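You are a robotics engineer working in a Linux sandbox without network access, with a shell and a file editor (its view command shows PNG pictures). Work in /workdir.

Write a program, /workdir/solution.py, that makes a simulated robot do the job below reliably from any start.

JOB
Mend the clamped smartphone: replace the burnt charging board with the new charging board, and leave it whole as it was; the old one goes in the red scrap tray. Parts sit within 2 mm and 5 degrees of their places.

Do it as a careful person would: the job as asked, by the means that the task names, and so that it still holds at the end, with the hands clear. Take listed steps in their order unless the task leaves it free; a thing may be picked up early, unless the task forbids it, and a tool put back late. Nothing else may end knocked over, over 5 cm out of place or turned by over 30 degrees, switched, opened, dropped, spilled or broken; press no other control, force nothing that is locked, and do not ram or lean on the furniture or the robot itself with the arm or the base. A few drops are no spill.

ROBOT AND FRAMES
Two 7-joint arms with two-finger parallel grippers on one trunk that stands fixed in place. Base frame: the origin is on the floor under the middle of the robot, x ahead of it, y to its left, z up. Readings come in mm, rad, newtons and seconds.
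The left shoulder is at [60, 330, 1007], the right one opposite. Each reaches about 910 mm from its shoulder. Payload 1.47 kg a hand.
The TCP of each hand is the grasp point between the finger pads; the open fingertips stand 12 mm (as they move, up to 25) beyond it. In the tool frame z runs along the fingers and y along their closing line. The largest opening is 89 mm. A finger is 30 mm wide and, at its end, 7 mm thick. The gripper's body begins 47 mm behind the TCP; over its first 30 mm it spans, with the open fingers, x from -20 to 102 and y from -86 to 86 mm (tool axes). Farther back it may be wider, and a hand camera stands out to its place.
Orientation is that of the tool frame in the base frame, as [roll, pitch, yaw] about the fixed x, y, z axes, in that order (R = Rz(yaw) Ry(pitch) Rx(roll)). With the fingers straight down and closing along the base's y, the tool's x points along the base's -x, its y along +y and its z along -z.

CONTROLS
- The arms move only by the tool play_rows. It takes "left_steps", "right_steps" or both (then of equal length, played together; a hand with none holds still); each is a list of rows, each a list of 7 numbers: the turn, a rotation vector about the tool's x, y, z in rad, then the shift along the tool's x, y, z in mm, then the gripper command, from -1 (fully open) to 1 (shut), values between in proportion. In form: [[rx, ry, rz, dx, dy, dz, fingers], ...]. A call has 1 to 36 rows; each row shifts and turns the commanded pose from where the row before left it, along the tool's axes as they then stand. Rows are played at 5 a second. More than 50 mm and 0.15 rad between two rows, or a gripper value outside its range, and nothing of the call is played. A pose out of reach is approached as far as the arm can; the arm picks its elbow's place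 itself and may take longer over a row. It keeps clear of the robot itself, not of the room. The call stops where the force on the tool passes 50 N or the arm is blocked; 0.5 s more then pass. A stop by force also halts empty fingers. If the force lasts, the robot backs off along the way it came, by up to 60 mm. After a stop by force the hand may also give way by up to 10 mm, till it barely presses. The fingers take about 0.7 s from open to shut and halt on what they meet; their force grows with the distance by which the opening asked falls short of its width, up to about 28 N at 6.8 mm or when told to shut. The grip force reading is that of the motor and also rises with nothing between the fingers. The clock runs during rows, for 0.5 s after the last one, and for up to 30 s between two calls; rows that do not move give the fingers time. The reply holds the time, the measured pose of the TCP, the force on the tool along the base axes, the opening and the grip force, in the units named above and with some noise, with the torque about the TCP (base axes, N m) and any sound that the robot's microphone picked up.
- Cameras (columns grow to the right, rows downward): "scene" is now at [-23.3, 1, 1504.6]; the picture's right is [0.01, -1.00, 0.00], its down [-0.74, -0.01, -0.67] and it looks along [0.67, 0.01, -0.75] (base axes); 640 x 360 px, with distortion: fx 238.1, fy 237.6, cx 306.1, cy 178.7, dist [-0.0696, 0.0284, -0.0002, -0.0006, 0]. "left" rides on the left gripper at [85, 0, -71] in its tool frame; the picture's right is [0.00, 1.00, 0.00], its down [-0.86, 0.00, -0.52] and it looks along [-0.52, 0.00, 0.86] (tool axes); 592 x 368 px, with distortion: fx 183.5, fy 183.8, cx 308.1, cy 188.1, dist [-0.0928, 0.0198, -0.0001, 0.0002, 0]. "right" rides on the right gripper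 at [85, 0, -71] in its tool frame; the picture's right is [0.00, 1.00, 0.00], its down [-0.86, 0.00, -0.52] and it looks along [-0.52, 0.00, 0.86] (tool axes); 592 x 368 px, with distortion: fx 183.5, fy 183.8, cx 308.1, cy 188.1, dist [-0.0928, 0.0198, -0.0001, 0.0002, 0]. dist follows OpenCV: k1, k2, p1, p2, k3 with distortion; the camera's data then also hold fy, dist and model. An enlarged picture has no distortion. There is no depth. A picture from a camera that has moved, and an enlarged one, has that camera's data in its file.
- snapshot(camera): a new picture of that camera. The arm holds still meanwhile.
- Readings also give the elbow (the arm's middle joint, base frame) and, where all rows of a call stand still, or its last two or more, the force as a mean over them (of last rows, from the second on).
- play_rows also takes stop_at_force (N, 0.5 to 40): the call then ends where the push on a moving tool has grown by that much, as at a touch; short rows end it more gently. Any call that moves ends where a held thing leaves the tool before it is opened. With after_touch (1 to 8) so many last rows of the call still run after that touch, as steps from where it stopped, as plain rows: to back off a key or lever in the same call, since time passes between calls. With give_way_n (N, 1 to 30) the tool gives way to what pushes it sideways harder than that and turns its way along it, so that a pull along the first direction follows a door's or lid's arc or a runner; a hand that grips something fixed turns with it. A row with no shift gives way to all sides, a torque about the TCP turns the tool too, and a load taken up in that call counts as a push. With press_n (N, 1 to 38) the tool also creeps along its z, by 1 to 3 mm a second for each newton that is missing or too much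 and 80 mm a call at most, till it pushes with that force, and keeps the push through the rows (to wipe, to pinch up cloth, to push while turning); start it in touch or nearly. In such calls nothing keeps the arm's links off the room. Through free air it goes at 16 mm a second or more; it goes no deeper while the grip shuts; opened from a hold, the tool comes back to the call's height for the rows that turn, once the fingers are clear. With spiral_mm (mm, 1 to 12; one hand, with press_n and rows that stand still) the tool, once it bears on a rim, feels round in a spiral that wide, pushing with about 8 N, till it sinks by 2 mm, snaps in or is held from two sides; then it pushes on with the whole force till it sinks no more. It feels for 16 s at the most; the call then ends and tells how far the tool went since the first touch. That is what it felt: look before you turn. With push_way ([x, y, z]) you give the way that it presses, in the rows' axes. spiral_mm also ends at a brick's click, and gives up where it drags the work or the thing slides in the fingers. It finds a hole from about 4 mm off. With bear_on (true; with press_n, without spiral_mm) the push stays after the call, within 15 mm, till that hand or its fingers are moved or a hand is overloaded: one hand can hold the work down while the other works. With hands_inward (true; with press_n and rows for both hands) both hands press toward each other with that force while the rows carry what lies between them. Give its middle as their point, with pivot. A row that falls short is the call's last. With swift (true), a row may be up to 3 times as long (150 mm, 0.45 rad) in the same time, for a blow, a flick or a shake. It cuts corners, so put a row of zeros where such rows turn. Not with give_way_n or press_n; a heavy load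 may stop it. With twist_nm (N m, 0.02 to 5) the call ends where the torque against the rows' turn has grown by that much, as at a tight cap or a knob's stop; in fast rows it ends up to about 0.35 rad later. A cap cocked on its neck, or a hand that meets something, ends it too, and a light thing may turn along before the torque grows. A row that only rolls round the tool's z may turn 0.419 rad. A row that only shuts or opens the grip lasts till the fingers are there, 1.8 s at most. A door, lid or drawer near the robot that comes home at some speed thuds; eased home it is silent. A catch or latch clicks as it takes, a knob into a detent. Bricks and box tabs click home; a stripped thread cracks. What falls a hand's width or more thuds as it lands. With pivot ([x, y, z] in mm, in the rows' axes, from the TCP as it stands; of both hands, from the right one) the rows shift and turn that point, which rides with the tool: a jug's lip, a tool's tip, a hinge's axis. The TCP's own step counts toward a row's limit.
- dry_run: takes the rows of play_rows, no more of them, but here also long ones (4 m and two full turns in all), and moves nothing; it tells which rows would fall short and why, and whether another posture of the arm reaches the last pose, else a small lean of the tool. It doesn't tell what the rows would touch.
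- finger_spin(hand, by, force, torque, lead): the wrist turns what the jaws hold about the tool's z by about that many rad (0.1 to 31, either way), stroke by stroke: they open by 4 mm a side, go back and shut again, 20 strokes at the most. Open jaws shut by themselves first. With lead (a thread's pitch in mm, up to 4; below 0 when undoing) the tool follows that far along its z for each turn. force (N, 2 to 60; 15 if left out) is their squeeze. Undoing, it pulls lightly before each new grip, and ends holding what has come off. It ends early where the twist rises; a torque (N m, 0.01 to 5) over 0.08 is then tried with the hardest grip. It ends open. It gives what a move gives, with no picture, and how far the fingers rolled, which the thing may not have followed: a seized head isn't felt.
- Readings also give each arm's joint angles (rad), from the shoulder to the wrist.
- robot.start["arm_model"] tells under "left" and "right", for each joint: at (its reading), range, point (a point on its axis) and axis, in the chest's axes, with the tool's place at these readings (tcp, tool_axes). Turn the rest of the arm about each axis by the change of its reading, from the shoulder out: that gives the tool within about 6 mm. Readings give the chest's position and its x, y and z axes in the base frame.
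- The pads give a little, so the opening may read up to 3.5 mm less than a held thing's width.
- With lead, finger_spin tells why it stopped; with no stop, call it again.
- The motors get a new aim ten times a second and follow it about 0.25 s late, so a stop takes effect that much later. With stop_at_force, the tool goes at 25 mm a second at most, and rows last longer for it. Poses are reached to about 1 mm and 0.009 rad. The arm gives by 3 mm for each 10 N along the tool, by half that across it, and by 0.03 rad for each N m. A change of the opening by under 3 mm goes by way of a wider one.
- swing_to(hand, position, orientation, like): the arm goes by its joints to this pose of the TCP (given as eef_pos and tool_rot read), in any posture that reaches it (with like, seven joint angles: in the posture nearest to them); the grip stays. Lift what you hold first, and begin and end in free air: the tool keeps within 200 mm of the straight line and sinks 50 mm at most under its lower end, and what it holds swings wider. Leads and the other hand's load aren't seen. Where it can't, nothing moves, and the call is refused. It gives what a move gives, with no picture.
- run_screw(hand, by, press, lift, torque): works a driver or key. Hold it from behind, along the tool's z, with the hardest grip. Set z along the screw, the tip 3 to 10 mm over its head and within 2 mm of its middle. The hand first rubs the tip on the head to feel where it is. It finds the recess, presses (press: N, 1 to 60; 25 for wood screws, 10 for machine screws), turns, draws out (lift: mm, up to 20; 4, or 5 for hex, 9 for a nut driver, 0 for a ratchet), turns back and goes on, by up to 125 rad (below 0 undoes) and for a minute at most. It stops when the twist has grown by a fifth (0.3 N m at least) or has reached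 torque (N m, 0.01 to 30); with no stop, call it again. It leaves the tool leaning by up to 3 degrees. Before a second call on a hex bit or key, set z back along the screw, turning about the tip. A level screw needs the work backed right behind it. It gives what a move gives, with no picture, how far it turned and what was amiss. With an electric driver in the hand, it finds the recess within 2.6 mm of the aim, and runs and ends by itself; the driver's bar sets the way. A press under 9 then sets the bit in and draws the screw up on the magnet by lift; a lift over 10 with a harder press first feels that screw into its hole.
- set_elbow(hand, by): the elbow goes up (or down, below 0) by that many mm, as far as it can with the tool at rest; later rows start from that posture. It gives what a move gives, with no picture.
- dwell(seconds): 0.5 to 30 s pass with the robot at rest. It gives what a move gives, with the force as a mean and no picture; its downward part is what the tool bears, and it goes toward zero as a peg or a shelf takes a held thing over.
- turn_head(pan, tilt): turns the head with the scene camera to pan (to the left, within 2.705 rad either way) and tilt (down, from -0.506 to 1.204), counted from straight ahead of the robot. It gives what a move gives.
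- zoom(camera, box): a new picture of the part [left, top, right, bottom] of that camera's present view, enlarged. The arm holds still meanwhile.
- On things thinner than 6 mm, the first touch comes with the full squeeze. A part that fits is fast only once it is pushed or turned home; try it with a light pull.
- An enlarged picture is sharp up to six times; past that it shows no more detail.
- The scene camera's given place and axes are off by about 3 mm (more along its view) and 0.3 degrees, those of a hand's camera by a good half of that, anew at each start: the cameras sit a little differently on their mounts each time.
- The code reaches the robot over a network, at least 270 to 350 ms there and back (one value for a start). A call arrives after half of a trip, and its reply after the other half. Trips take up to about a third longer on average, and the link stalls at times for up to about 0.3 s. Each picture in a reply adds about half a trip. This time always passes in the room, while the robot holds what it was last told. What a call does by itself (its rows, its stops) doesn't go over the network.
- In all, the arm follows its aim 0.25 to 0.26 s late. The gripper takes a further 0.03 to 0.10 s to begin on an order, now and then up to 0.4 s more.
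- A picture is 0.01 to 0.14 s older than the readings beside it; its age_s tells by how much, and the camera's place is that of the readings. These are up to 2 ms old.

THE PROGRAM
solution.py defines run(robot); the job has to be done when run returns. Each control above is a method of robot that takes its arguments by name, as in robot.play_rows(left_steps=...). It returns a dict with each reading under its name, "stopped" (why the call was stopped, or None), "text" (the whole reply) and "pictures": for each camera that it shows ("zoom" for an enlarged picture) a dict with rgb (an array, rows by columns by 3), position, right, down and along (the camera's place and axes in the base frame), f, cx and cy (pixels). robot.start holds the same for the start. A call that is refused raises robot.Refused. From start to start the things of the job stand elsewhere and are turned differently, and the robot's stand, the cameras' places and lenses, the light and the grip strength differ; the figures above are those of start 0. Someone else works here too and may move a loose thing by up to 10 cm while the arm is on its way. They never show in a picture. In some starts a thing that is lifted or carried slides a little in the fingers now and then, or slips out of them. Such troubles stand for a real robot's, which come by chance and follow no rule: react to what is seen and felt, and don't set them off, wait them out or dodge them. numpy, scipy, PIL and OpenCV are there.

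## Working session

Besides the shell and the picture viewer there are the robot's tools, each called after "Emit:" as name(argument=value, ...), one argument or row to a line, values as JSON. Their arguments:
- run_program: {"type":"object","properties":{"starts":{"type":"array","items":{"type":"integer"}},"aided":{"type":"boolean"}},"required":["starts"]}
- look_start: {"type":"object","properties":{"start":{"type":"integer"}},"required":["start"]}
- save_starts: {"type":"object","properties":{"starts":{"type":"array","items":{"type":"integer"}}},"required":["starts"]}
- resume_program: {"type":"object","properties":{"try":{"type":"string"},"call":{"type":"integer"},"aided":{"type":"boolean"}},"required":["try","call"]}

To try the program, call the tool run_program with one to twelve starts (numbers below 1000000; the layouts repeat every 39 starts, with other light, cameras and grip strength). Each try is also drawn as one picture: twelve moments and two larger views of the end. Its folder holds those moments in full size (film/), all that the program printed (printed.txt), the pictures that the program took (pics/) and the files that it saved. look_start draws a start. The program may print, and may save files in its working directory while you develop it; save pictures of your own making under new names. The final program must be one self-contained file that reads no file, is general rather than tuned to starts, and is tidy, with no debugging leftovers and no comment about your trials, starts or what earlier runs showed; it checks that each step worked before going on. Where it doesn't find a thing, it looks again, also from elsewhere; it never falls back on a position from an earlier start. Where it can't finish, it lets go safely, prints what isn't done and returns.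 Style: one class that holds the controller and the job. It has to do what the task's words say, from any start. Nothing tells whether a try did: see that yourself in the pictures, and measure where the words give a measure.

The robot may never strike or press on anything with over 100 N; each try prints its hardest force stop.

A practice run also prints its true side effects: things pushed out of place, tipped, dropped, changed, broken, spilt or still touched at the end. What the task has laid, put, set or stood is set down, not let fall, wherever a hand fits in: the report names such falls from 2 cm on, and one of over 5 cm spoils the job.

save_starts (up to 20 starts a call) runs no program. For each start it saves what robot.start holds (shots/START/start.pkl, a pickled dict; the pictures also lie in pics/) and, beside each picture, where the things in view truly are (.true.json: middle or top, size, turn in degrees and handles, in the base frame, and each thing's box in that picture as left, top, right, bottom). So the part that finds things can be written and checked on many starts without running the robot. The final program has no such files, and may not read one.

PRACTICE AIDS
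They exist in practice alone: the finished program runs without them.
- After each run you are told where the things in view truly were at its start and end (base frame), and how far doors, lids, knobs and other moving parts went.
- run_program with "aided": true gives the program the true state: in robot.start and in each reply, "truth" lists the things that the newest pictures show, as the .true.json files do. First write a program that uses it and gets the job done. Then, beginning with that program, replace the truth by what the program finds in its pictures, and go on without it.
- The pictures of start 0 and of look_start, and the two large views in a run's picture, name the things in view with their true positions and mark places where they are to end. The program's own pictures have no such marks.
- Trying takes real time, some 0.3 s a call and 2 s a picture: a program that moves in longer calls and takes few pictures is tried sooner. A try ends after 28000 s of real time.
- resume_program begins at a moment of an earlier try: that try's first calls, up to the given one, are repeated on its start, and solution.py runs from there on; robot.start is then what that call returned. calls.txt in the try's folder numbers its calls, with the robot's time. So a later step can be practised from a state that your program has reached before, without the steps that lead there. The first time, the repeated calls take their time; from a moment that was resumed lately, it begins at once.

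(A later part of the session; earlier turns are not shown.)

```bash
cd /workdir; wc -l src/*.py; cat dev/build.sh; cat src/a_geometry.py src/b_parts.py
```

```text
  102 src/a_geometry.py
  218 src/b_parts.py
  288 src/c_vision.py
  719 src/d_job.py
 1327 total
#!/bin/bash
# build.sh [final | extra-hook|-] [run/stateN]
cd /workdir; cat src/a_geometry.py src/b_parts.py src/c_vision.py src/d_job.py > solution.py
if [ "$1" != final ]; then cat dev/hook.py >> solution.py
[ -n "$1" ] && [ "$1" != - ] && cat dev/$1.py >> solution.py
[ -n "$2" ] && echo "RESUME = '/workdir/runs/$2.pkl'" >> solution.py
fi
python -c "import solution" && python -m pyflakes solution.py 2>/dev/null | head; wc -l solution.py
"""Replace the burnt charging board of the clamped phone.

Lengths are in mm and poses are 4 x 4 matrices in the robot's base frame. Every part is described
in the phone's own frame as it sits there (origin: middle of the board's underside, x towards the
battery, z up), so a part is home when its pose equals the phone's.
"""
import functools
import itertools
from types import SimpleNamespace as Record

import cv2
import numpy as np
from scipy.spatial.transform import Rotation
from scipy.stats import theilslopes

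# ---------------------------------------------------------------- geometry


def frame(position=(0, 0, 0), turn=(0, 0, 0)):
    """The pose with this position and rotation vector."""
    pose = np.eye(4)
    pose[:3, :3] = Rotation.from_rotvec(turn).as_matrix()
    pose[:3, 3] = position
    return pose


def flat(position, yaw=0.0):
    return frame(position, (0, 0, yaw))


def downward(position, yaw=0.0):
    """A tool pose with the fingers straight down; at yaw 0 they close along y."""
    return flat(position, yaw) @ frame(turn=(0, np.pi, 0))


def inverse(pose):
    return np.linalg.inv(pose)


def apply(pose, points):
    return np.asarray(points, float) @ pose[:3, :3].T + pose[:3, 3]


def raised(pose, height):
    return frame((0, 0, height)) @ pose


def nudged(pose, step, about=(0, 0, 0)):
    """The pose shifted by step[:3] and turned by step[3:] about one of its points, in its own axes."""
    about = np.asarray(about, float)
    return pose @ frame(about + step[:3], step[3:]) @ frame(-about)


def turn_between(first, second):
    return Rotation.from_matrix(first[:3, :3].T @ second[:3, :3]).as_rotvec()


def blend(first, second, share):
    """The pose this share of the way from the first to the second."""
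    return frame(share * (second - first)[:3, 3]) @ first @ frame(turn=share * turn_between(first, second))


def yaw_of(pose):
    return np.arctan2(-pose[0, 1], pose[1, 1])


def lean_of(pose):
    return np.arccos(min(1.0, abs(pose[2, 2])))


def levelled(pose):
    """The pose turned as little as makes its z point straight up or down."""
    up = pose[:3, 2] * np.sign(pose[2, 2])
    return frame(pose[:3, 3], np.cross(up, (0, 0, 1)) / np.sinc(lean_of(pose) / np.pi)) @ frame(-pose[:3, 3]) @ pose


def box(x0, x1, y0, y1, z0, z1):
    return np.array([[x0, y0, z0], [x1, y1, z1]], float)


def box_points(solid, spacing):
    """A grid of points on the faces of a box."""
    axes = [np.linspace(a, b, int(np.ceil((b - a) / spacing)) + 1) for a, b in solid.T]
    points = np.stack(np.meshgrid(*axes), -1).reshape(-1, 3)
    return points[((points == solid[0]) | (points == solid[1])).any(1)]


def box_distance(solid, points):
    """Distance of the points from a box, below zero inside it."""
    out = np.maximum(solid[0] - points, points - solid[1])
    return np.linalg.norm(np.maximum(out, 0), axis=1) + np.minimum(out.max(1), 0)


def hidden_by(solid, points, eye):
    """Which of the points a box hides from the eye."""
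    way = eye - points
    way = way / np.linalg.norm(way, axis=1, keepdims=True) + 1e-9
    first, second = (solid[0] - points) / way, (solid[1] - points) / way
    enter, leave = np.minimum(first, second).max(1), np.maximum(first, second).min(1)
    return leave - np.maximum(enter, 0) > 0.6


# ---------------------------------------------------------------- the things of the job

YELLOW, GREEN, BROWN, LIGHT, RED = range(5)


def outline(x0, x1, y0, y1, top, colour, sign=1, radius=0.3, bottom=None, hole=False):
    """Points round a rounded rectangle whose material has more (sign 1) or less (-1) of a colour
    than what lies beside it. A row holds x, y, top, bottom, the wall's normal, colour and sign."""
    corners = np.array([[x1, y1], [x0, y1], [x0, y0], [x1, y0]]) - radius * np.array([[1, 1], [-1, 1], [-1, -1], [1, -1]])
    spacing = max(0.7, (x1 - x0 + y1 - y0) / 70)
    rows = []
    for k, (start, end) in enumerate(zip(corners, np.roll(corners, -1, 0))):
        arc, side = int(radius * 1.8 / spacing), int(np.linalg.norm(end - start) / spacing)
        places = [(start, (k + (i + 0.5) / arc) * np.pi / 2) for i in range(arc)]
        places += [(start + (end - start) * (i + 0.5) / side, (k + 1) * np.pi / 2) for i in range(side)]
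        for point, angle in places:
            normal = np.array([np.cos(angle), np.sin(angle)])
            rows.append([*(point + radius * normal), top, top if bottom is None else bottom,
                         *(-normal if hole else normal), colour, sign])
    return np.array(rows)


def bore(x, y, radius, top, colour, sign=1, bottom=None):
    return outline(x - radius, x + radius, y - radius, y + radius, top, colour, sign, radius, bottom, hole=True)


def board(name, colour, levels):
    plate, jack, socket = box(-11.45, 11.45, -31.9, 31.9, 0, 1), box(-11, 7, 23.8, 31.7, 1, 6), box(-12, -4.8, -4.3, 4.3, 1, 3.7)
    edges = np.vstack([
        outline(*plate[:, :2].T.ravel(), 1, colour, radius=2, bottom=0),
        outline(*jack[:, :2].T.ravel(), 6, colour, -1, bottom=1),
        bore(5, 9, 1.85, 1, colour, bottom=0), bore(-1, -21, 1.85, 1, colour, bottom=0),
        *[outline(5, 9, y - 1.3, y + 1.3, 1.1, LIGHT) for y in (-26.8, -13.8, -9.8)]])
    back = np.vstack([outline(*plate[:, :2].T.ravel(), 0, colour, radius=2, bottom=1),
                      bore(5, 9, 1.85, 0, colour, bottom=1), bore(-1, -21, 1.85, 0, colour, bottom=1)])
    return Record(name=name, edges=edges, back=back, solids=[jack, plate, socket], centre=np.array([0, 0, 1.0]),
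                  mark=Record(colour=colour, levels=levels, middle=(0, 0, 1), size=(23, 62)), holes=[(5, 9, 0), (-1, -21, 0)],
                  seating=Record(axis=1, offset=0.0, bite=3.9, lean=0.0), snaps=False, pose=None)


def ringer():
    edges = np.vstack([
        outline(4, 14, -22, -10.5, 6.6, YELLOW), outline(2, 16, -24, -8.5, 6.4, LIGHT),
        bore(-1, -21, 1.8, 6.3, LIGHT), bore(19, -21, 1.8, 6.3, LIGHT)])
    back = np.vstack([outline(-7, 25, -33, -6, 1, LIGHT, -1, radius=2, bottom=6.3), bore(-1, -21, 1.8, 1, LIGHT), bore(19, -21, 1.8, 1, LIGHT)])
    return Record(name='ringer', edges=edges, back=back, solids=[box(-7, 25, -33, -6, 1, 6.3)], centre=np.array([9, -19.5, 6.0]),
                  mark=Record(colour=YELLOW, levels=(0.09, 0.14), middle=(9, -16.25, 6.6), size=(10, 11.5)),
                  holes=[(-1, -21, 1), (19, -21, 1)], seating=Record(axis=0, offset=-2.0, bite=4.3, lean=0.0), snaps=True, pose=None)


def clip():
    edges = np.vstack([
        outline(9, 15, 5, 13, 5.9, YELLOW), outline(0, 24, 1.95, 16.05, 5.7, LIGHT, radius=2),
        bore(5, 9, 1.75, 5.7, LIGHT), bore(19, 9, 1.75, 5.7, LIGHT)])
    back = np.vstack([outline(0, 24, 1.95, 16.05, 1, LIGHT, radius=2), bore(5, 9, 1.75, 1, LIGHT), bore(19, 9, 1.75, 1, LIGHT)])
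    return Record(name='flex clip', edges=edges, back=back, solids=[box(0, 24, 2, 16, 1, 5.7)], centre=np.array([12, 9, 5.5]),
                  mark=Record(colour=YELLOW, levels=(0.09, 0.14), middle=(12, 9, 5.9), size=(6, 8)),
                  holes=[(5, 9, 1), (19, 9, 1)], seating=Record(axis=1, offset=11.3, bite=4.04, lean=-0.075), snaps=True, pose=None)


BENCH = 740.0      # nominal height of the bench, checked by touch
SEAT = 20.0        # the clamp holds the board's seat this far above the bench
PIN_TOP = 4.3
CLAMP = [box(-27, 153, -75, 75, -20, -12), box(-14.5, 141, -37.5, 37.5, -12, 1), box(50, 114, -51, 51, -12, 1.2),
         box(70, 94, -90, -51, -20, 4), box(35.5, 102, -28, 28, 1, 2.8), box(24, 110, 5, 13, 1, 3.1), box(104, 138, -33, 33, 1, 5)]
PINS = [box(x - 1.6, x + 1.6, y - 1.6, y + 1.6, 0, PIN_TOP) for x, y in ((5, 9), (-1, -21), (19, 9), (19, -21))]
CLAMP += [box(x - 4, x + 4, y - 4, y + 4, -12, -10.5) for x in (-15, 141) for y in (-64, 64)]
TRAY_SIZE, TRAY_ROOM, TRAY_FLOOR = (85, 110), (40, 52, 19), 4.0
TRAY_WALLS = [box(-43, -38, -55, 55, 0, 20), box(38, 43, -55, 55, 0, 20), box(-43, 43, -55, -50, 0, 20), box(-43, 43, 50, 55, 0, 20)]
LEAFLET_LEAN = 0.26
BENCH_END = box(-300, 300, 372, 600, -50, 400)    # the hands keep out of what lies this far beyond the tray


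def corners(part):
    return np.array([corner for solid in part.solids for corner in itertools.product(*solid.T)])


def bounds(part):
    points = np.vstack(part.solids)
    return np.array([points.min(0), points.max(0)])


def standing(part, pose, floor):
    """The pose moved up or down until the part's lowest corner is on this floor."""
    return raised(pose, floor - apply(pose, corners(part))[:, 2].min())


def tipped(part, pose, axis, angle):
    """The pose of a part that lay in this pose and is turned up on an edge, about its x (axis 0) or y (axis 1)."""
    turn, points = angle * np.eye(3)[axis], corners(part)
    edge = points[apply(pose @ frame(turn=turn), points)[:, 2].argmin()]
    return standing(part, nudged(pose, [0, 0, 0, *turn], edge), apply(pose, points)[:, 2].min())


# ---------------------------------------------------------------- the hand

SIDE = {'left': 1, 'right': -1}
ELBOW_UP = [0.0, 0.0, 0.0, 2.1, 0.0, 1.3, -1.4]
STRETCH = 634.0    # shoulder to wrist, a little short of a straight arm
FULL_GAP = 89.0
SQUEEZE = 5.5      # how much less than a part's width the fingers are asked for
LOOSE = 2.3        # the same for a part that is to turn between the pads
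MOST_LEAN = 1.02
NEARLY_FLAT = 0.3  # a part is let go when it is tilted no more than this
STEEPEST = 1.8     # up to this tilt a part that stands on an edge can be drawn over onto its underside


def fingertip(gap):
    """How far the fingertips stand beyond the TCP; they swing on links."""
    return np.sqrt(54.7 ** 2 - (gap / 2 - 9) ** 2) - 29.4


def finger_boxes(gap):
    """Pads, their backing plates, links and knuckles, in the tool frame."""
    tip, inner = fingertip(gap), gap / 2
    one = [box(-12.5, 12.5, inner, inner + 7, -15, tip), box(-15, 15, inner, inner + 7, -15, tip - 1.5),
           box(-9, 9, inner + 7, inner + 13.5, -15, tip - 6), box(-15, 15, inner + 1, inner + 19, -47, -15),
           box(-8, 8, inner + 19, inner + 52, -62, -28)]
    return one + [np.sort(solid * (1, -1, 1), axis=0) for solid in one]


@functools.lru_cache
def hand_points(gap):
    """Points all over the hand: close together at the fingertips, sparse on its body, camera and wrist."""
    fingers = finger_boxes(gap)
    body = [box(-32, 32, -52, 52, -160, -47), box(76, 112, -18, 18, -122, -65), box(-56, -25, -18, 18, -122, -83),
            box(-45, 45, -45, 45, -290, -160)]
    tips = np.vstack([box_points(solid, 2.5) for solid in fingers if solid[1, 2] > 0])
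    return np.vstack([tips[tips[:, 2] > fingertip(gap) - 9]] + [box_points(solid, 20) for solid in fingers + body])


@functools.lru_cache
def hand_profile(gap):
    """The hand's outermost points as seen along its closing line."""
    return np.insert(cv2.convexHull(hand_points(gap)[:, ::2].astype(np.float32))[:, 0], 1, 0, axis=1)


def backed_off(tool, distance):
    """The tool's pose this far up along the plane of its pads."""
    way = (0, 0, 1) - tool[:3, 1] * tool[2, 1]
    return frame(distance * way / np.linalg.norm(way)) @ tool


def make_grip(solid, axis, face, offset, bite, lean, flip):
    """A way to hold a box, closing along its x (axis 0) or y (axis 1). The hand comes at its top (face 0) or at the
    face so many quarter turns on, and leans about the closing line. The fingertips' middle stands offset along that
    face and their deeper corner goes bite beyond it."""
    size = np.ptp(solid, axis=0)
    width, opening = size[axis], size[axis] + 5
    facing = flat(solid.mean(0), 0.0 if axis else np.pi / 2) @ frame(turn=(0, face * np.pi / 2, 0))
    height = abs(facing[:3, 2]) @ size / 2 - bite + 12.5 * abs(np.sin(lean))
    tips = facing @ frame((offset, 0, height), (0, lean, 0)) @ downward((0, 0, 0), flip)
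    section = solid.mean(0) + (np.mgrid[0:20, 0:20].reshape(2, -1).T / 20 - 0.475) @ np.delete(np.diag(size), axis, 0)
    on_pad = apply(inverse(tips), section)
    held = section[(abs(on_pad[:, 0]) < 12.5) & (on_pad[:, 2] < -0.9)]
    return Record(tool=tips @ frame((0, 0, -max(fingertip(width), fingertip(opening)))), solid=solid, axis=axis,
                  width=width, opening=opening, area=len(held) / len(section) * size.prod() / width,
                  contact=held.sum(0) / max(len(held), 1), seating=False)


def seating_grips(part):
    """The two grips, half a turn apart, with which the fingers have room inside the phone."""
    grips = [make_grip(part.solids[0], face=0, flip=flip, **vars(part.seating)) for flip in (np.pi, 0.0)]
    for grip in grips:
        grip.seating = True
    return grips


def centred(grip, pose):
    """A part's pose in the hand once the closing pads have squared it and pushed it to the middle."""
    across = pose[:3, grip.axis] * np.sign(pose[1, grip.axis])
    middle = apply(pose, grip.contact)
    return frame(middle * (1, 0, 1), np.cross(across, (0, 1, 0))) @ frame(-middle) @ pose


def landing(part, grip, tool, room):
    """By how much a part, with the tool at this pose on it, is turned from upright about the closing line when it is
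    set down: as little as leaves the hand some room, or else so that it comes to lie on its back."""
    angles = np.radians(np.arange(-180, 180, 2))
    ups = Rotation.from_rotvec(-angles[:, None] * np.eye(3)[grip.axis]).apply((0, 0, 1))
    spare = (ups @ apply(tool, hand_profile(round(grip.width))).T).min(1) - (ups @ corners(part).T).min(1)
    spare -= 0.45 + room * abs(np.sin(angles))
    spare[ups @ tool[:3, 2] > -np.cos(MOST_LEAN)] = -np.inf
    angles = angles[spare >= min(0, spare.max())]
    least = angles[abs(angles).argmin()]
    return least if abs(least) < STEEPEST else angles[abs(angles).argmax()]


def other_grips(part, pose, floor):
    """Grips that serve to fetch a part that lies in an awkward pose. First come those that can lay it down upright,
    then those that can turn it over, then those that only move it; of each kind, the firmest first."""
    grips = []
    for solid, axis, face, lean in itertools.product(part.solids[:2], (0, 1), range(4), (*np.arange(-6, 7) / 10, -0.9, 0.9)):
        tool = pose @ make_grip(solid, axis, face, 0, 0, lean, 0).tool
        if tool[2, 2] > -np.cos(MOST_LEAN) or abs(tool[2, 1]) > 0.65:
            continue
        for offset, bite, flip in itertools.product(np.arange(-24, 25, 2), (2.8, 3.3, 3.8, 4.3, 6), (np.pi, 0)):
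            grip = make_grip(solid, axis, face, offset, bite, lean, flip)
            if grip.area > 6 and apply(pose @ grip.tool, hand_profile(round(grip.width)))[:, 2].min() > floor + 0.2:
                tilt = abs(landing(part, grip, grip.tool, 2.5))
                grip.moves_only = tilt > STEEPEST
                grip.cost = (22 - 2 * tilt if grip.moves_only else 5 * tilt) + lean_of(tool) - np.log(grip.area)
                grips.append(grip)
    return sorted(grips, key=lambda grip: grip.cost)


def tipping(held, pose, tilt):
    """The hand's poses as it sets its load on an edge, at this tilt from the pose it is to lie in, and draws it over
    until it is nearly there. The load turns between the pads meanwhile."""
    part, grip = held.part, held.grip
    first = tipped(part, pose, grip.axis, tilt) @ inverse(held.pose)
    tools = [first]
    for angle in np.arange(abs(tilt) - 0.12, NEARLY_FLAT, -0.12):
        share = angle / abs(tilt)
        tool = blend(levelled(first), first, share)
        tools.append(frame(apply(tipped(part, pose, grip.axis, share * tilt), grip.contact) - apply(tool @ held.pose, grip.contact)) @ tool)
    return tools
```

```bash
cd /workdir; cat src/c_vision.py
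```

```text
# ---------------------------------------------------------------- vision

FAINTEST_EDGE = np.array([0.05, 0.05, 0.04, 0.15, 0.05])


def colour_maps(rgb):
    """How yellow, green, dark brown, light and red each pixel is."""
    r, g, b = cv2.split(cv2.GaussianBlur(rgb.astype(np.float32), (0, 0), 0.8))
    total = r + g + b + 40
    return [(np.minimum(r, g) - b) / total, (g - np.maximum(r, b)) / total,
            np.minimum(r - b, 2.2 * (g - b)) / total * 250 / (total + 50), np.log(total), (r - 2 * g) / total]


def stated_camera(picture):
    camera = frame(picture['position'])
    camera[:3, :3] = Rotation.from_matrix(np.transpose([picture[k] for k in ('right', 'down', 'along')])).as_matrix()
    return camera


def make_view(picture, camera, covers=()):
    """An undistorted picture with its camera's pose and the things (pose, box) that may hide others."""
    return Record(rgb=picture['rgb'], maps=colour_maps(picture['rgb']), f=picture['f'], camera=camera, covers=covers,
                  middle=np.array([picture['cx'], picture['cy']]))


def zoom_box(lens, camera, point, span):
    """The part of a camera's wide picture that shows span mm round a point."""
    local = apply(inverse(camera), point)
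    ray = local[:2] / local[2]
    squared = min(ray @ ray, 3.0)
    middle = [lens['cx'], lens['cy']] + lens['f'] * ray * (1 + lens['dist'][0] * squared + lens['dist'][1] * squared ** 2)
    size = np.array(lens['rgb'].shape[1::-1]) - 1
    half = size / 2 * np.clip(lens['f'] * span / local[2] / size[1], 1 / 6, 1)
    middle = np.clip(middle, half, size - half)
    return [int(round(edge)) for edge in (*(middle - half), *(middle + half))]


def pixels(view, points, camera=None):
    camera = view.camera if camera is None else camera
    local = (points - camera[:3, 3]) @ camera[:3, :3]
    return view.middle + view.f * local[..., :2] / local[..., 2:]


def on_plane(view, places, height):
    """Where the rays through these pixels meet a level plane."""
    places = np.asarray(places, float)
    rays = np.concatenate([(places - view.middle) / view.f, np.ones_like(places[..., :1])], -1) @ view.camera[:3, :3].T
    return view.camera[:3, 3] + rays * (height - view.camera[2, 3]) / rays[..., 2:]


def sample(image, places):
    return cv2.remap(image, places.astype(np.float32), None, cv2.INTER_LINEAR, borderMode=cv2.BORDER_REPLICATE)


def next_to_plate(board, points, eye):
    """A board's edges stand out only where its plain plate shows next to them."""
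    jack, plate, socket = board.solids
    beside = points - board.edges[:, 7:] * np.c_[board.edges[:, 4:6], np.zeros(len(points))]
    beside += (beside - eye) * (beside[:, 2:] - 1).clip(0) / (eye[2] - beside[:, 2:])
    plain = (box_distance(plate, beside) < 0.01) & ~hidden_by(jack, beside, eye) & ~hidden_by(socket, beside, eye)
    return plain | (board.edges[:, 6] == LIGHT)


def visible_edges(view, shape, pose, covers=()):
    """The edge points that the view shows of the shape in this pose: their rows, points, pixels and normals in the picture."""
    eye = view.camera[:3, 3]
    local_eye = apply(inverse(pose), eye)
    from_above = local_eye[2] > 0
    edges = shape.edges if from_above else shape.back
    facing = ((local_eye[:2] - edges[:, :2]) * edges[:, 4:6]).sum(1) > 0
    points = np.c_[edges[:, :2], np.where(facing, edges[:, 3], edges[:, 2])]
    world = apply(pose, points)
    places = pixels(view, world)
    seen = ((places > 3) & (places < np.array(view.rgb.shape[1::-1]) - 4)).all(1)
    if from_above and len(shape.solids) > 1:
        seen &= next_to_plate(shape, points, local_eye)
    for where, solid in [(pose, solid) for solid in shape.solids] + list(view.covers) + list(covers):
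        seen &= ~hidden_by(solid, apply(inverse(where), world), apply(inverse(where), eye))
    along = pixels(view, world + np.c_[-edges[:, 5], edges[:, 4], 0 * edges[:, 0]] @ pose[:3, :3].T) - places
    normals = np.c_[-along[:, 1], along[:, 0]] / np.linalg.norm(along, axis=1, keepdims=True) * (1 if from_above else -1)
    return edges[seen], points[seen], places[seen], normals[seen]


def match_edges(view, shape, pose, reach, covers=()):
    """Look for the shape's visible edges up to reach mm from where the pose puts them."""
    edges, points, places, normals = visible_edges(view, shape, pose, covers)
    scale = view.f / np.linalg.norm(apply(pose, shape.centre) - view.camera[:3, 3])
    half = int(np.ceil(reach * scale)) + 1
    steps = np.arange(-half - 2, half + 3)
    profiles = np.zeros((len(edges), len(steps)))
    for colour in np.unique(edges[:, 6]).astype(int):
        rows = edges[:, 6] == colour
        profiles[rows] = sample(view.maps[colour], places[rows, None] + steps[:, None] * normals[rows, None])
        profiles[rows] *= edges[rows, 7:] / FAINTEST_EDGE[colour]
    offset, strength = steepest_drop(profiles, 1 - 0.4 * (steps[2:-2] / half) ** 2)
    found = strength > 1.3
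    places = sharpened(view, (places + offset[:, None] * normals)[found], normals[found], edges[found, 6] == LIGHT)
    return Record(view=view, points=points[found], normals=normals[found], scale=scale, tried=len(edges), places=places)


def steepest_drop(profiles, favour=1.0):
    """For each profile: how far from its middle it drops most, and by how much."""
    drop = profiles[:, :-4] + profiles[:, 1:-3] - profiles[:, 3:-1] - profiles[:, 4:]
    best = 1 + np.argmax((drop * favour)[:, 1:-1], 1)
    before, peak, after = (drop[np.arange(len(best)), best + k] for k in (-1, 0, 1))
    return best - drop.shape[1] // 2 + np.clip((after - before) / np.maximum(2 * (2 * peak - before - after), 1e-6), -1, 1), peak


def sharpened(view, places, normals, by_light):
    """Colour ratios put an edge too far towards its darker side; this finds it again in the plain colours."""
    if not len(places):
        return places
    colours = sample(view.rgb, places[:, None] + np.arange(-5, 6)[:, None] * normals[:, None]).astype(float)
    contrast = colours[:, 2] - colours[:, -3]
    contrast -= ~by_light[:, None] * contrast.mean(1, keepdims=True)
    return places + steepest_drop(np.einsum('nsc,nc->ns', colours, contrast))[0][:, None] * normals


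def edge_errors(match, pose, camera=None):
    return ((pixels(match.view, apply(pose, match.points), camera) - match.places) * match.normals).sum(1) / match.scale


def solve(errors, values, spread, tolerance, rounds=2):
    """Robust least squares for values that are expected within spread of zero."""
    for _ in range(rounds):
        now = errors(values)
        slopes = np.transpose([(errors(values + 1e-4 * unit) - now) / 1e-4 for unit in np.eye(len(values))])
        weights = 1 / (1 + (now / tolerance) ** 2) ** 2 / 0.3 ** 2
        values = values - np.linalg.solve(slopes.T @ (slopes * weights[:, None]) + np.diag(spread ** -2.0),
                                          slopes.T @ (weights * now) + values / spread ** 2)
    return values


def fit_pose(views, shape, guess, spread, reach=3.0, covers=()):
    """Fit the shape's edges to the views. Gives the pose and the share of edges that bear it out.
    Of several views, each may have its camera a little off its place."""
    def poses(values):
        pose = nudged(guess, values[:6], shape.centre)
        return [frame(view.camera[:3, :3] @ off) @ pose for view, off in zip(views, values[6:].reshape(-1, 3))] or [pose]

    def errors(values):
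        return np.concatenate([edge_errors(match, pose) for match, pose in zip(matches, poses(values))])

    spread = np.array([*spread, *[0.3, 0.3, 1.5] * len(views) * (len(views) > 1)], float)
    values = np.zeros(len(spread))
    for width in np.geomspace(reach, 0.6, 5):
        matches = [match_edges(view, shape, pose, width, covers) for view, pose in zip(views, poses(values))]
        values = solve(errors, values, spread, 0.6 * width)
    shares = [(abs(edge_errors(match, pose)) < max(0.3, 0.7 / match.scale)).sum() / max(match.tried, 0.4 * len(shape.edges))
              for match, pose in zip(matches, poses(values))]
    return Record(pose=nudged(guess, values[:6], shape.centre), share=min(shares), matches=matches)


def blobs(view, colour, level):
    """The outlines, in pixels, of the regions that have more of a colour than this level."""
    mask = cv2.morphologyEx((view.maps[colour] > level).astype(np.uint8), cv2.MORPH_OPEN, np.ones((2, 2)))
    return [c[:, 0] for c in cv2.findContours(mask, cv2.RETR_EXTERNAL, cv2.CHAIN_APPROX_NONE)[0] if len(c) > 8]


def footprint(view, contour, height):
    """Middle, (width, length) and the long side's direction of a blob that lies at this height."""
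    corners = cv2.boxPoints(cv2.minAreaRect(on_plane(view, contour, height)[:, :2].astype(np.float32)))
    short, long = sorted([corners[1] - corners[0], corners[2] - corners[1]], key=np.linalg.norm)
    return np.append(corners.mean(0), height), np.linalg.norm([short, long], axis=1), np.arctan2(long[1], long[0])


def guesses(view, part, floor):
    """Poses for the part that blobs of its mark's colour and size suggest, if it lies on this floor."""
    mark, known = part.mark, []
    for contour in (c for level in mark.levels for c in blobs(view, mark.colour, level)):
        middle, size, direction = footprint(view, contour, floor + mark.middle[2] - bounds(part)[0, 2])
        if np.all(abs(np.log((size + 1e-3) / mark.size)) < 0.4) and all(np.linalg.norm(middle - other) > 2 for other in known):
            known.append(middle)
            for quarter in range(1, 5, 2 if mark.size[1] > 2 * mark.size[0] else 1):
                yield flat(middle, direction + quarter * np.pi / 2) @ frame(-np.array(mark.middle))


def phone_guesses(view, floor):
    """Poses for the phone that pairs of yellow patches, the ringer's and the clip's, suggest."""
    first, second = ringer().mark, clip().mark
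    between = np.subtract(second.middle, first.middle)
    for level in first.levels:
        patches = [footprint(view, contour, floor + SEAT + first.middle[2]) for contour in blobs(view, YELLOW, level)]
        for (large, large_size, _), (small, small_size, _) in itertools.permutations([p for p in patches if 3 < p[1][0] and p[1][1] < 16], 2):
            way = small - large
            if abs(np.linalg.norm(way) - np.linalg.norm(between)) < 4 and large_size.prod() > small_size.prod():
                yield flat(large, np.arctan2(way[1], way[0]) - np.arctan2(between[1], between[0])) @ frame(-np.array(first.middle))


def reach_for(shape):
    """How far from a guess a shape's edges can be looked for without mixing them up."""
    return 0.08 * np.ptp(shape.edges[:, :2], axis=0).max() + 0.5


def best_fit(view, shape, poses, spread, least=0.55):
    """The fit that the view bears out best, starting from each of the poses; None if there is no good one."""
    fits = [fit_pose([view], shape, pose, spread, reach_for(shape)) for pose in poses]
    return max((fit for fit in fits if fit.share > least), key=lambda fit: fit.share, default=None)


def tray_in(view, floor):
    """The pose of the largest red thing in the view and whether it shows the tray's whole size."""
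    contours = sorted(blobs(view, RED, 0.12), key=cv2.contourArea, reverse=True)
    pieces = [(contour, footprint(view, contour, floor + 12)) for contour in contours[:6]]
    pieces = [(contour, middle) for contour, (middle, size, _) in pieces if 8 < size[0] and size[1] < 170]
    if not pieces:
        return None, False
    near = np.vstack([contour for contour, middle in pieces if np.linalg.norm(middle - pieces[0][1]) < 90])
    middle, size, direction = footprint(view, near, floor + 12)
    return flat([*middle[:2], floor], direction + np.pi / 2), bool(np.all(abs(size - TRAY_SIZE - 8) < 20))


def plan_view(views, floor, area, scale):
    """Pictures from one viewpoint joined into one that looks straight down on an area, x up and y to the left."""
    (near, right), (far, left) = area
    eye = views[0].camera[:3, 3]
    x, y = np.meshgrid(np.arange(far, near, -1 / scale), np.arange(left, right, -1 / scale), indexing='ij')
    rgb, depth = np.zeros(x.shape + (3,), np.uint8), np.full(x.shape, -np.inf)
    for view in views:
        places = pixels(view, np.stack([x, y, np.full(x.shape, floor)], -1))
        inside = np.minimum(places, view.rgb.shape[1::-1] - places).min(-1)
        rgb[inside > depth] = sample(view.rgb, places)[inside > depth]
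        depth = np.maximum(depth, inside)
    picture = dict(rgb=rgb, f=scale * (eye[2] - floor), cx=scale * (left - eye[1]), cy=scale * (far - eye[0]))
    return make_view(picture, downward(eye, np.pi / 2))


def search(view, part, place, radius, floor, count):
    """Try the part in every attitude within a radius of a place; the poses whose edges agree best with the view."""
    @functools.lru_cache
    def contrast(colour, direction):
        along, across = (abs(k) if n else k for n, k in enumerate(
            slopes[colour] @ (np.cos(angle), np.sin(angle)) for angle in (direction * np.pi / 8, (direction + 4) * np.pi / 8)))
        return cv2.GaussianBlur(cv2.dilate(np.clip(along - across, 0, 1).astype(np.float32), np.ones((2, 2))), (3, 3), 0)

    margin = radius + 50
    plan = plan_view([view], floor + 10, place[:2] + np.array([[-margin], [margin]]), 1.0)
    slopes = [-3 * np.dstack(np.gradient(image)[::-1]) / faintest for image, faintest in zip(plan.maps, FAINTEST_EDGE)]
    extent, found = bounds(part), []
    tilts = [(0, 0, 0), (np.pi, 0, 0)] + [sign * axis * angle for angle in np.radians([22, 45, 75, 105, 135, 158])
                                          for axis in np.eye(3)[:2] for sign in (1, -1)]
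    for tilt, yaw, support in itertools.product(tilts, np.radians(np.arange(0, 360, 10)), (floor + 1, floor + 17)):
        pose = flat((0, 0, 0), yaw) @ frame(turn=tilt)
        pose[:3, 3] = (*place[:2], support + abs(pose[2, :3]) @ np.ptp(extent, axis=0) / 2)
        edges, _, places, normals = (each[::3] for each in visible_edges(plan, part, pose @ frame(-extent.mean(0))))
        directions = np.round(np.arctan2(*(normals * edges[:, 7:]).T[::-1]) * 8 / np.pi).astype(int) % 16
        score = np.zeros((2 * radius, 2 * radius), np.float32)
        for colour, direction, (column, row) in zip(edges[:, 6].astype(int), directions, np.round(places - radius).astype(int).clip(0, 100)):
            score += contrast(colour, direction)[row:row + 2 * radius, column:column + 2 * radius]
        _, best, _, shift = cv2.minMaxLoc(score)
        pose[:3, 3] = on_plane(plan, pixels(plan, pose[:3, 3]) + shift - radius, pose[2, 3])
        found.append((best / max(len(edges), 0.15 * len(part.edges)), pose))
    poses = []
    for _, pose in sorted(found, key=lambda each: -each[0]):
        if len(poses) < count and all(np.linalg.norm((pose - other)[:3, 3]) / 15 + np.linalg.norm(turn_between(pose, other)) > 0.7 for other in poses):
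            poses.append(pose)
    return [pose @ frame(-extent.mean(0)) for pose in poses]


def read_bench(view, phone):
    """From the plan view: the bare parts of the bench, the leaflet's face and the wooden rest, in the phone's frame."""
    x, y = np.meshgrid(np.arange(-160, 241.0), np.arange(-440, 441.0), indexing='ij')
    rgb = cv2.GaussianBlur(sample(view.rgb, pixels(view, apply(phone, np.stack([x, y, 0 * x - SEAT], -1)))).astype(np.float32), (0, 0), 1.5)
    colour = np.log((rgb + 8) / (np.median(rgb[(abs(x + 65) < 30) & (abs(y) < 200)], axis=0) + 8))
    light, warmth, green = colour.mean(-1), colour[..., 0] - colour[..., 2], colour[..., 1] - colour[..., [0, 2]].mean(-1)
    bare = (abs(light) < 0.55) & (abs(warmth) < 0.17) & (abs(green) < 0.1)
    bare = cv2.morphologyEx(bare.astype(np.uint8), cv2.MORPH_CLOSE, np.ones((11, 11)))

    def regions(mask):
        return [np.c_[x[c[:, 0, 1], 0], y[0, c[:, 0, 0]]].astype(np.float32) for c in
                cv2.findContours(cv2.morphologyEx(mask.astype(np.uint8), cv2.MORPH_OPEN, np.ones((3, 3))), cv2.RETR_EXTERNAL, cv2.CHAIN_APPROX_NONE)[0]]

    paper = (light > 0.15) & (warmth < -0.1) & (x > 130) & (abs(y) > 85) & (abs(y) < 300)
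    columns = paper.sum(0) > 8
    foot, slant = CLAMP[0][1, 0], 0.0
    if columns.sum() > 100:
        edge = theilslopes(x[paper.argmax(0), 0][columns], y[0, columns], method='joint')
        foot, slant = edge.intercept, edge.slope
    rests = []
    for region in regions((warmth > 0.3) & (green > -0.25)):
        middle, size, angle = cv2.minAreaRect(region)
        if 18 < min(size) < 42 and 40 < max(size) < 125 and box_distance(CLAMP[0], np.array([[*middle, -15]]))[0] > 0:
            rests.append((flat([*middle, -SEAT], np.radians(angle)), box(-size[0] / 2, size[0] / 2, -size[1] / 2, size[1] / 2, 0, 8)))
    leaflet = flat((foot - 2, 0, -SEAT), -np.arctan(slant)) @ frame(turn=(0, LEAFLET_LEAN, 0)), box(0, 100, -300, 300, -50, 400)
    front = x[np.argmax(bare[:, abs(y[0]) < 250].mean(1) > 0.6), 0]
    return Record(bare=bare, corner=np.array([x[0, 0], y[0, 0]]), front=front, back=foot, things=[leaflet] + rests)
```

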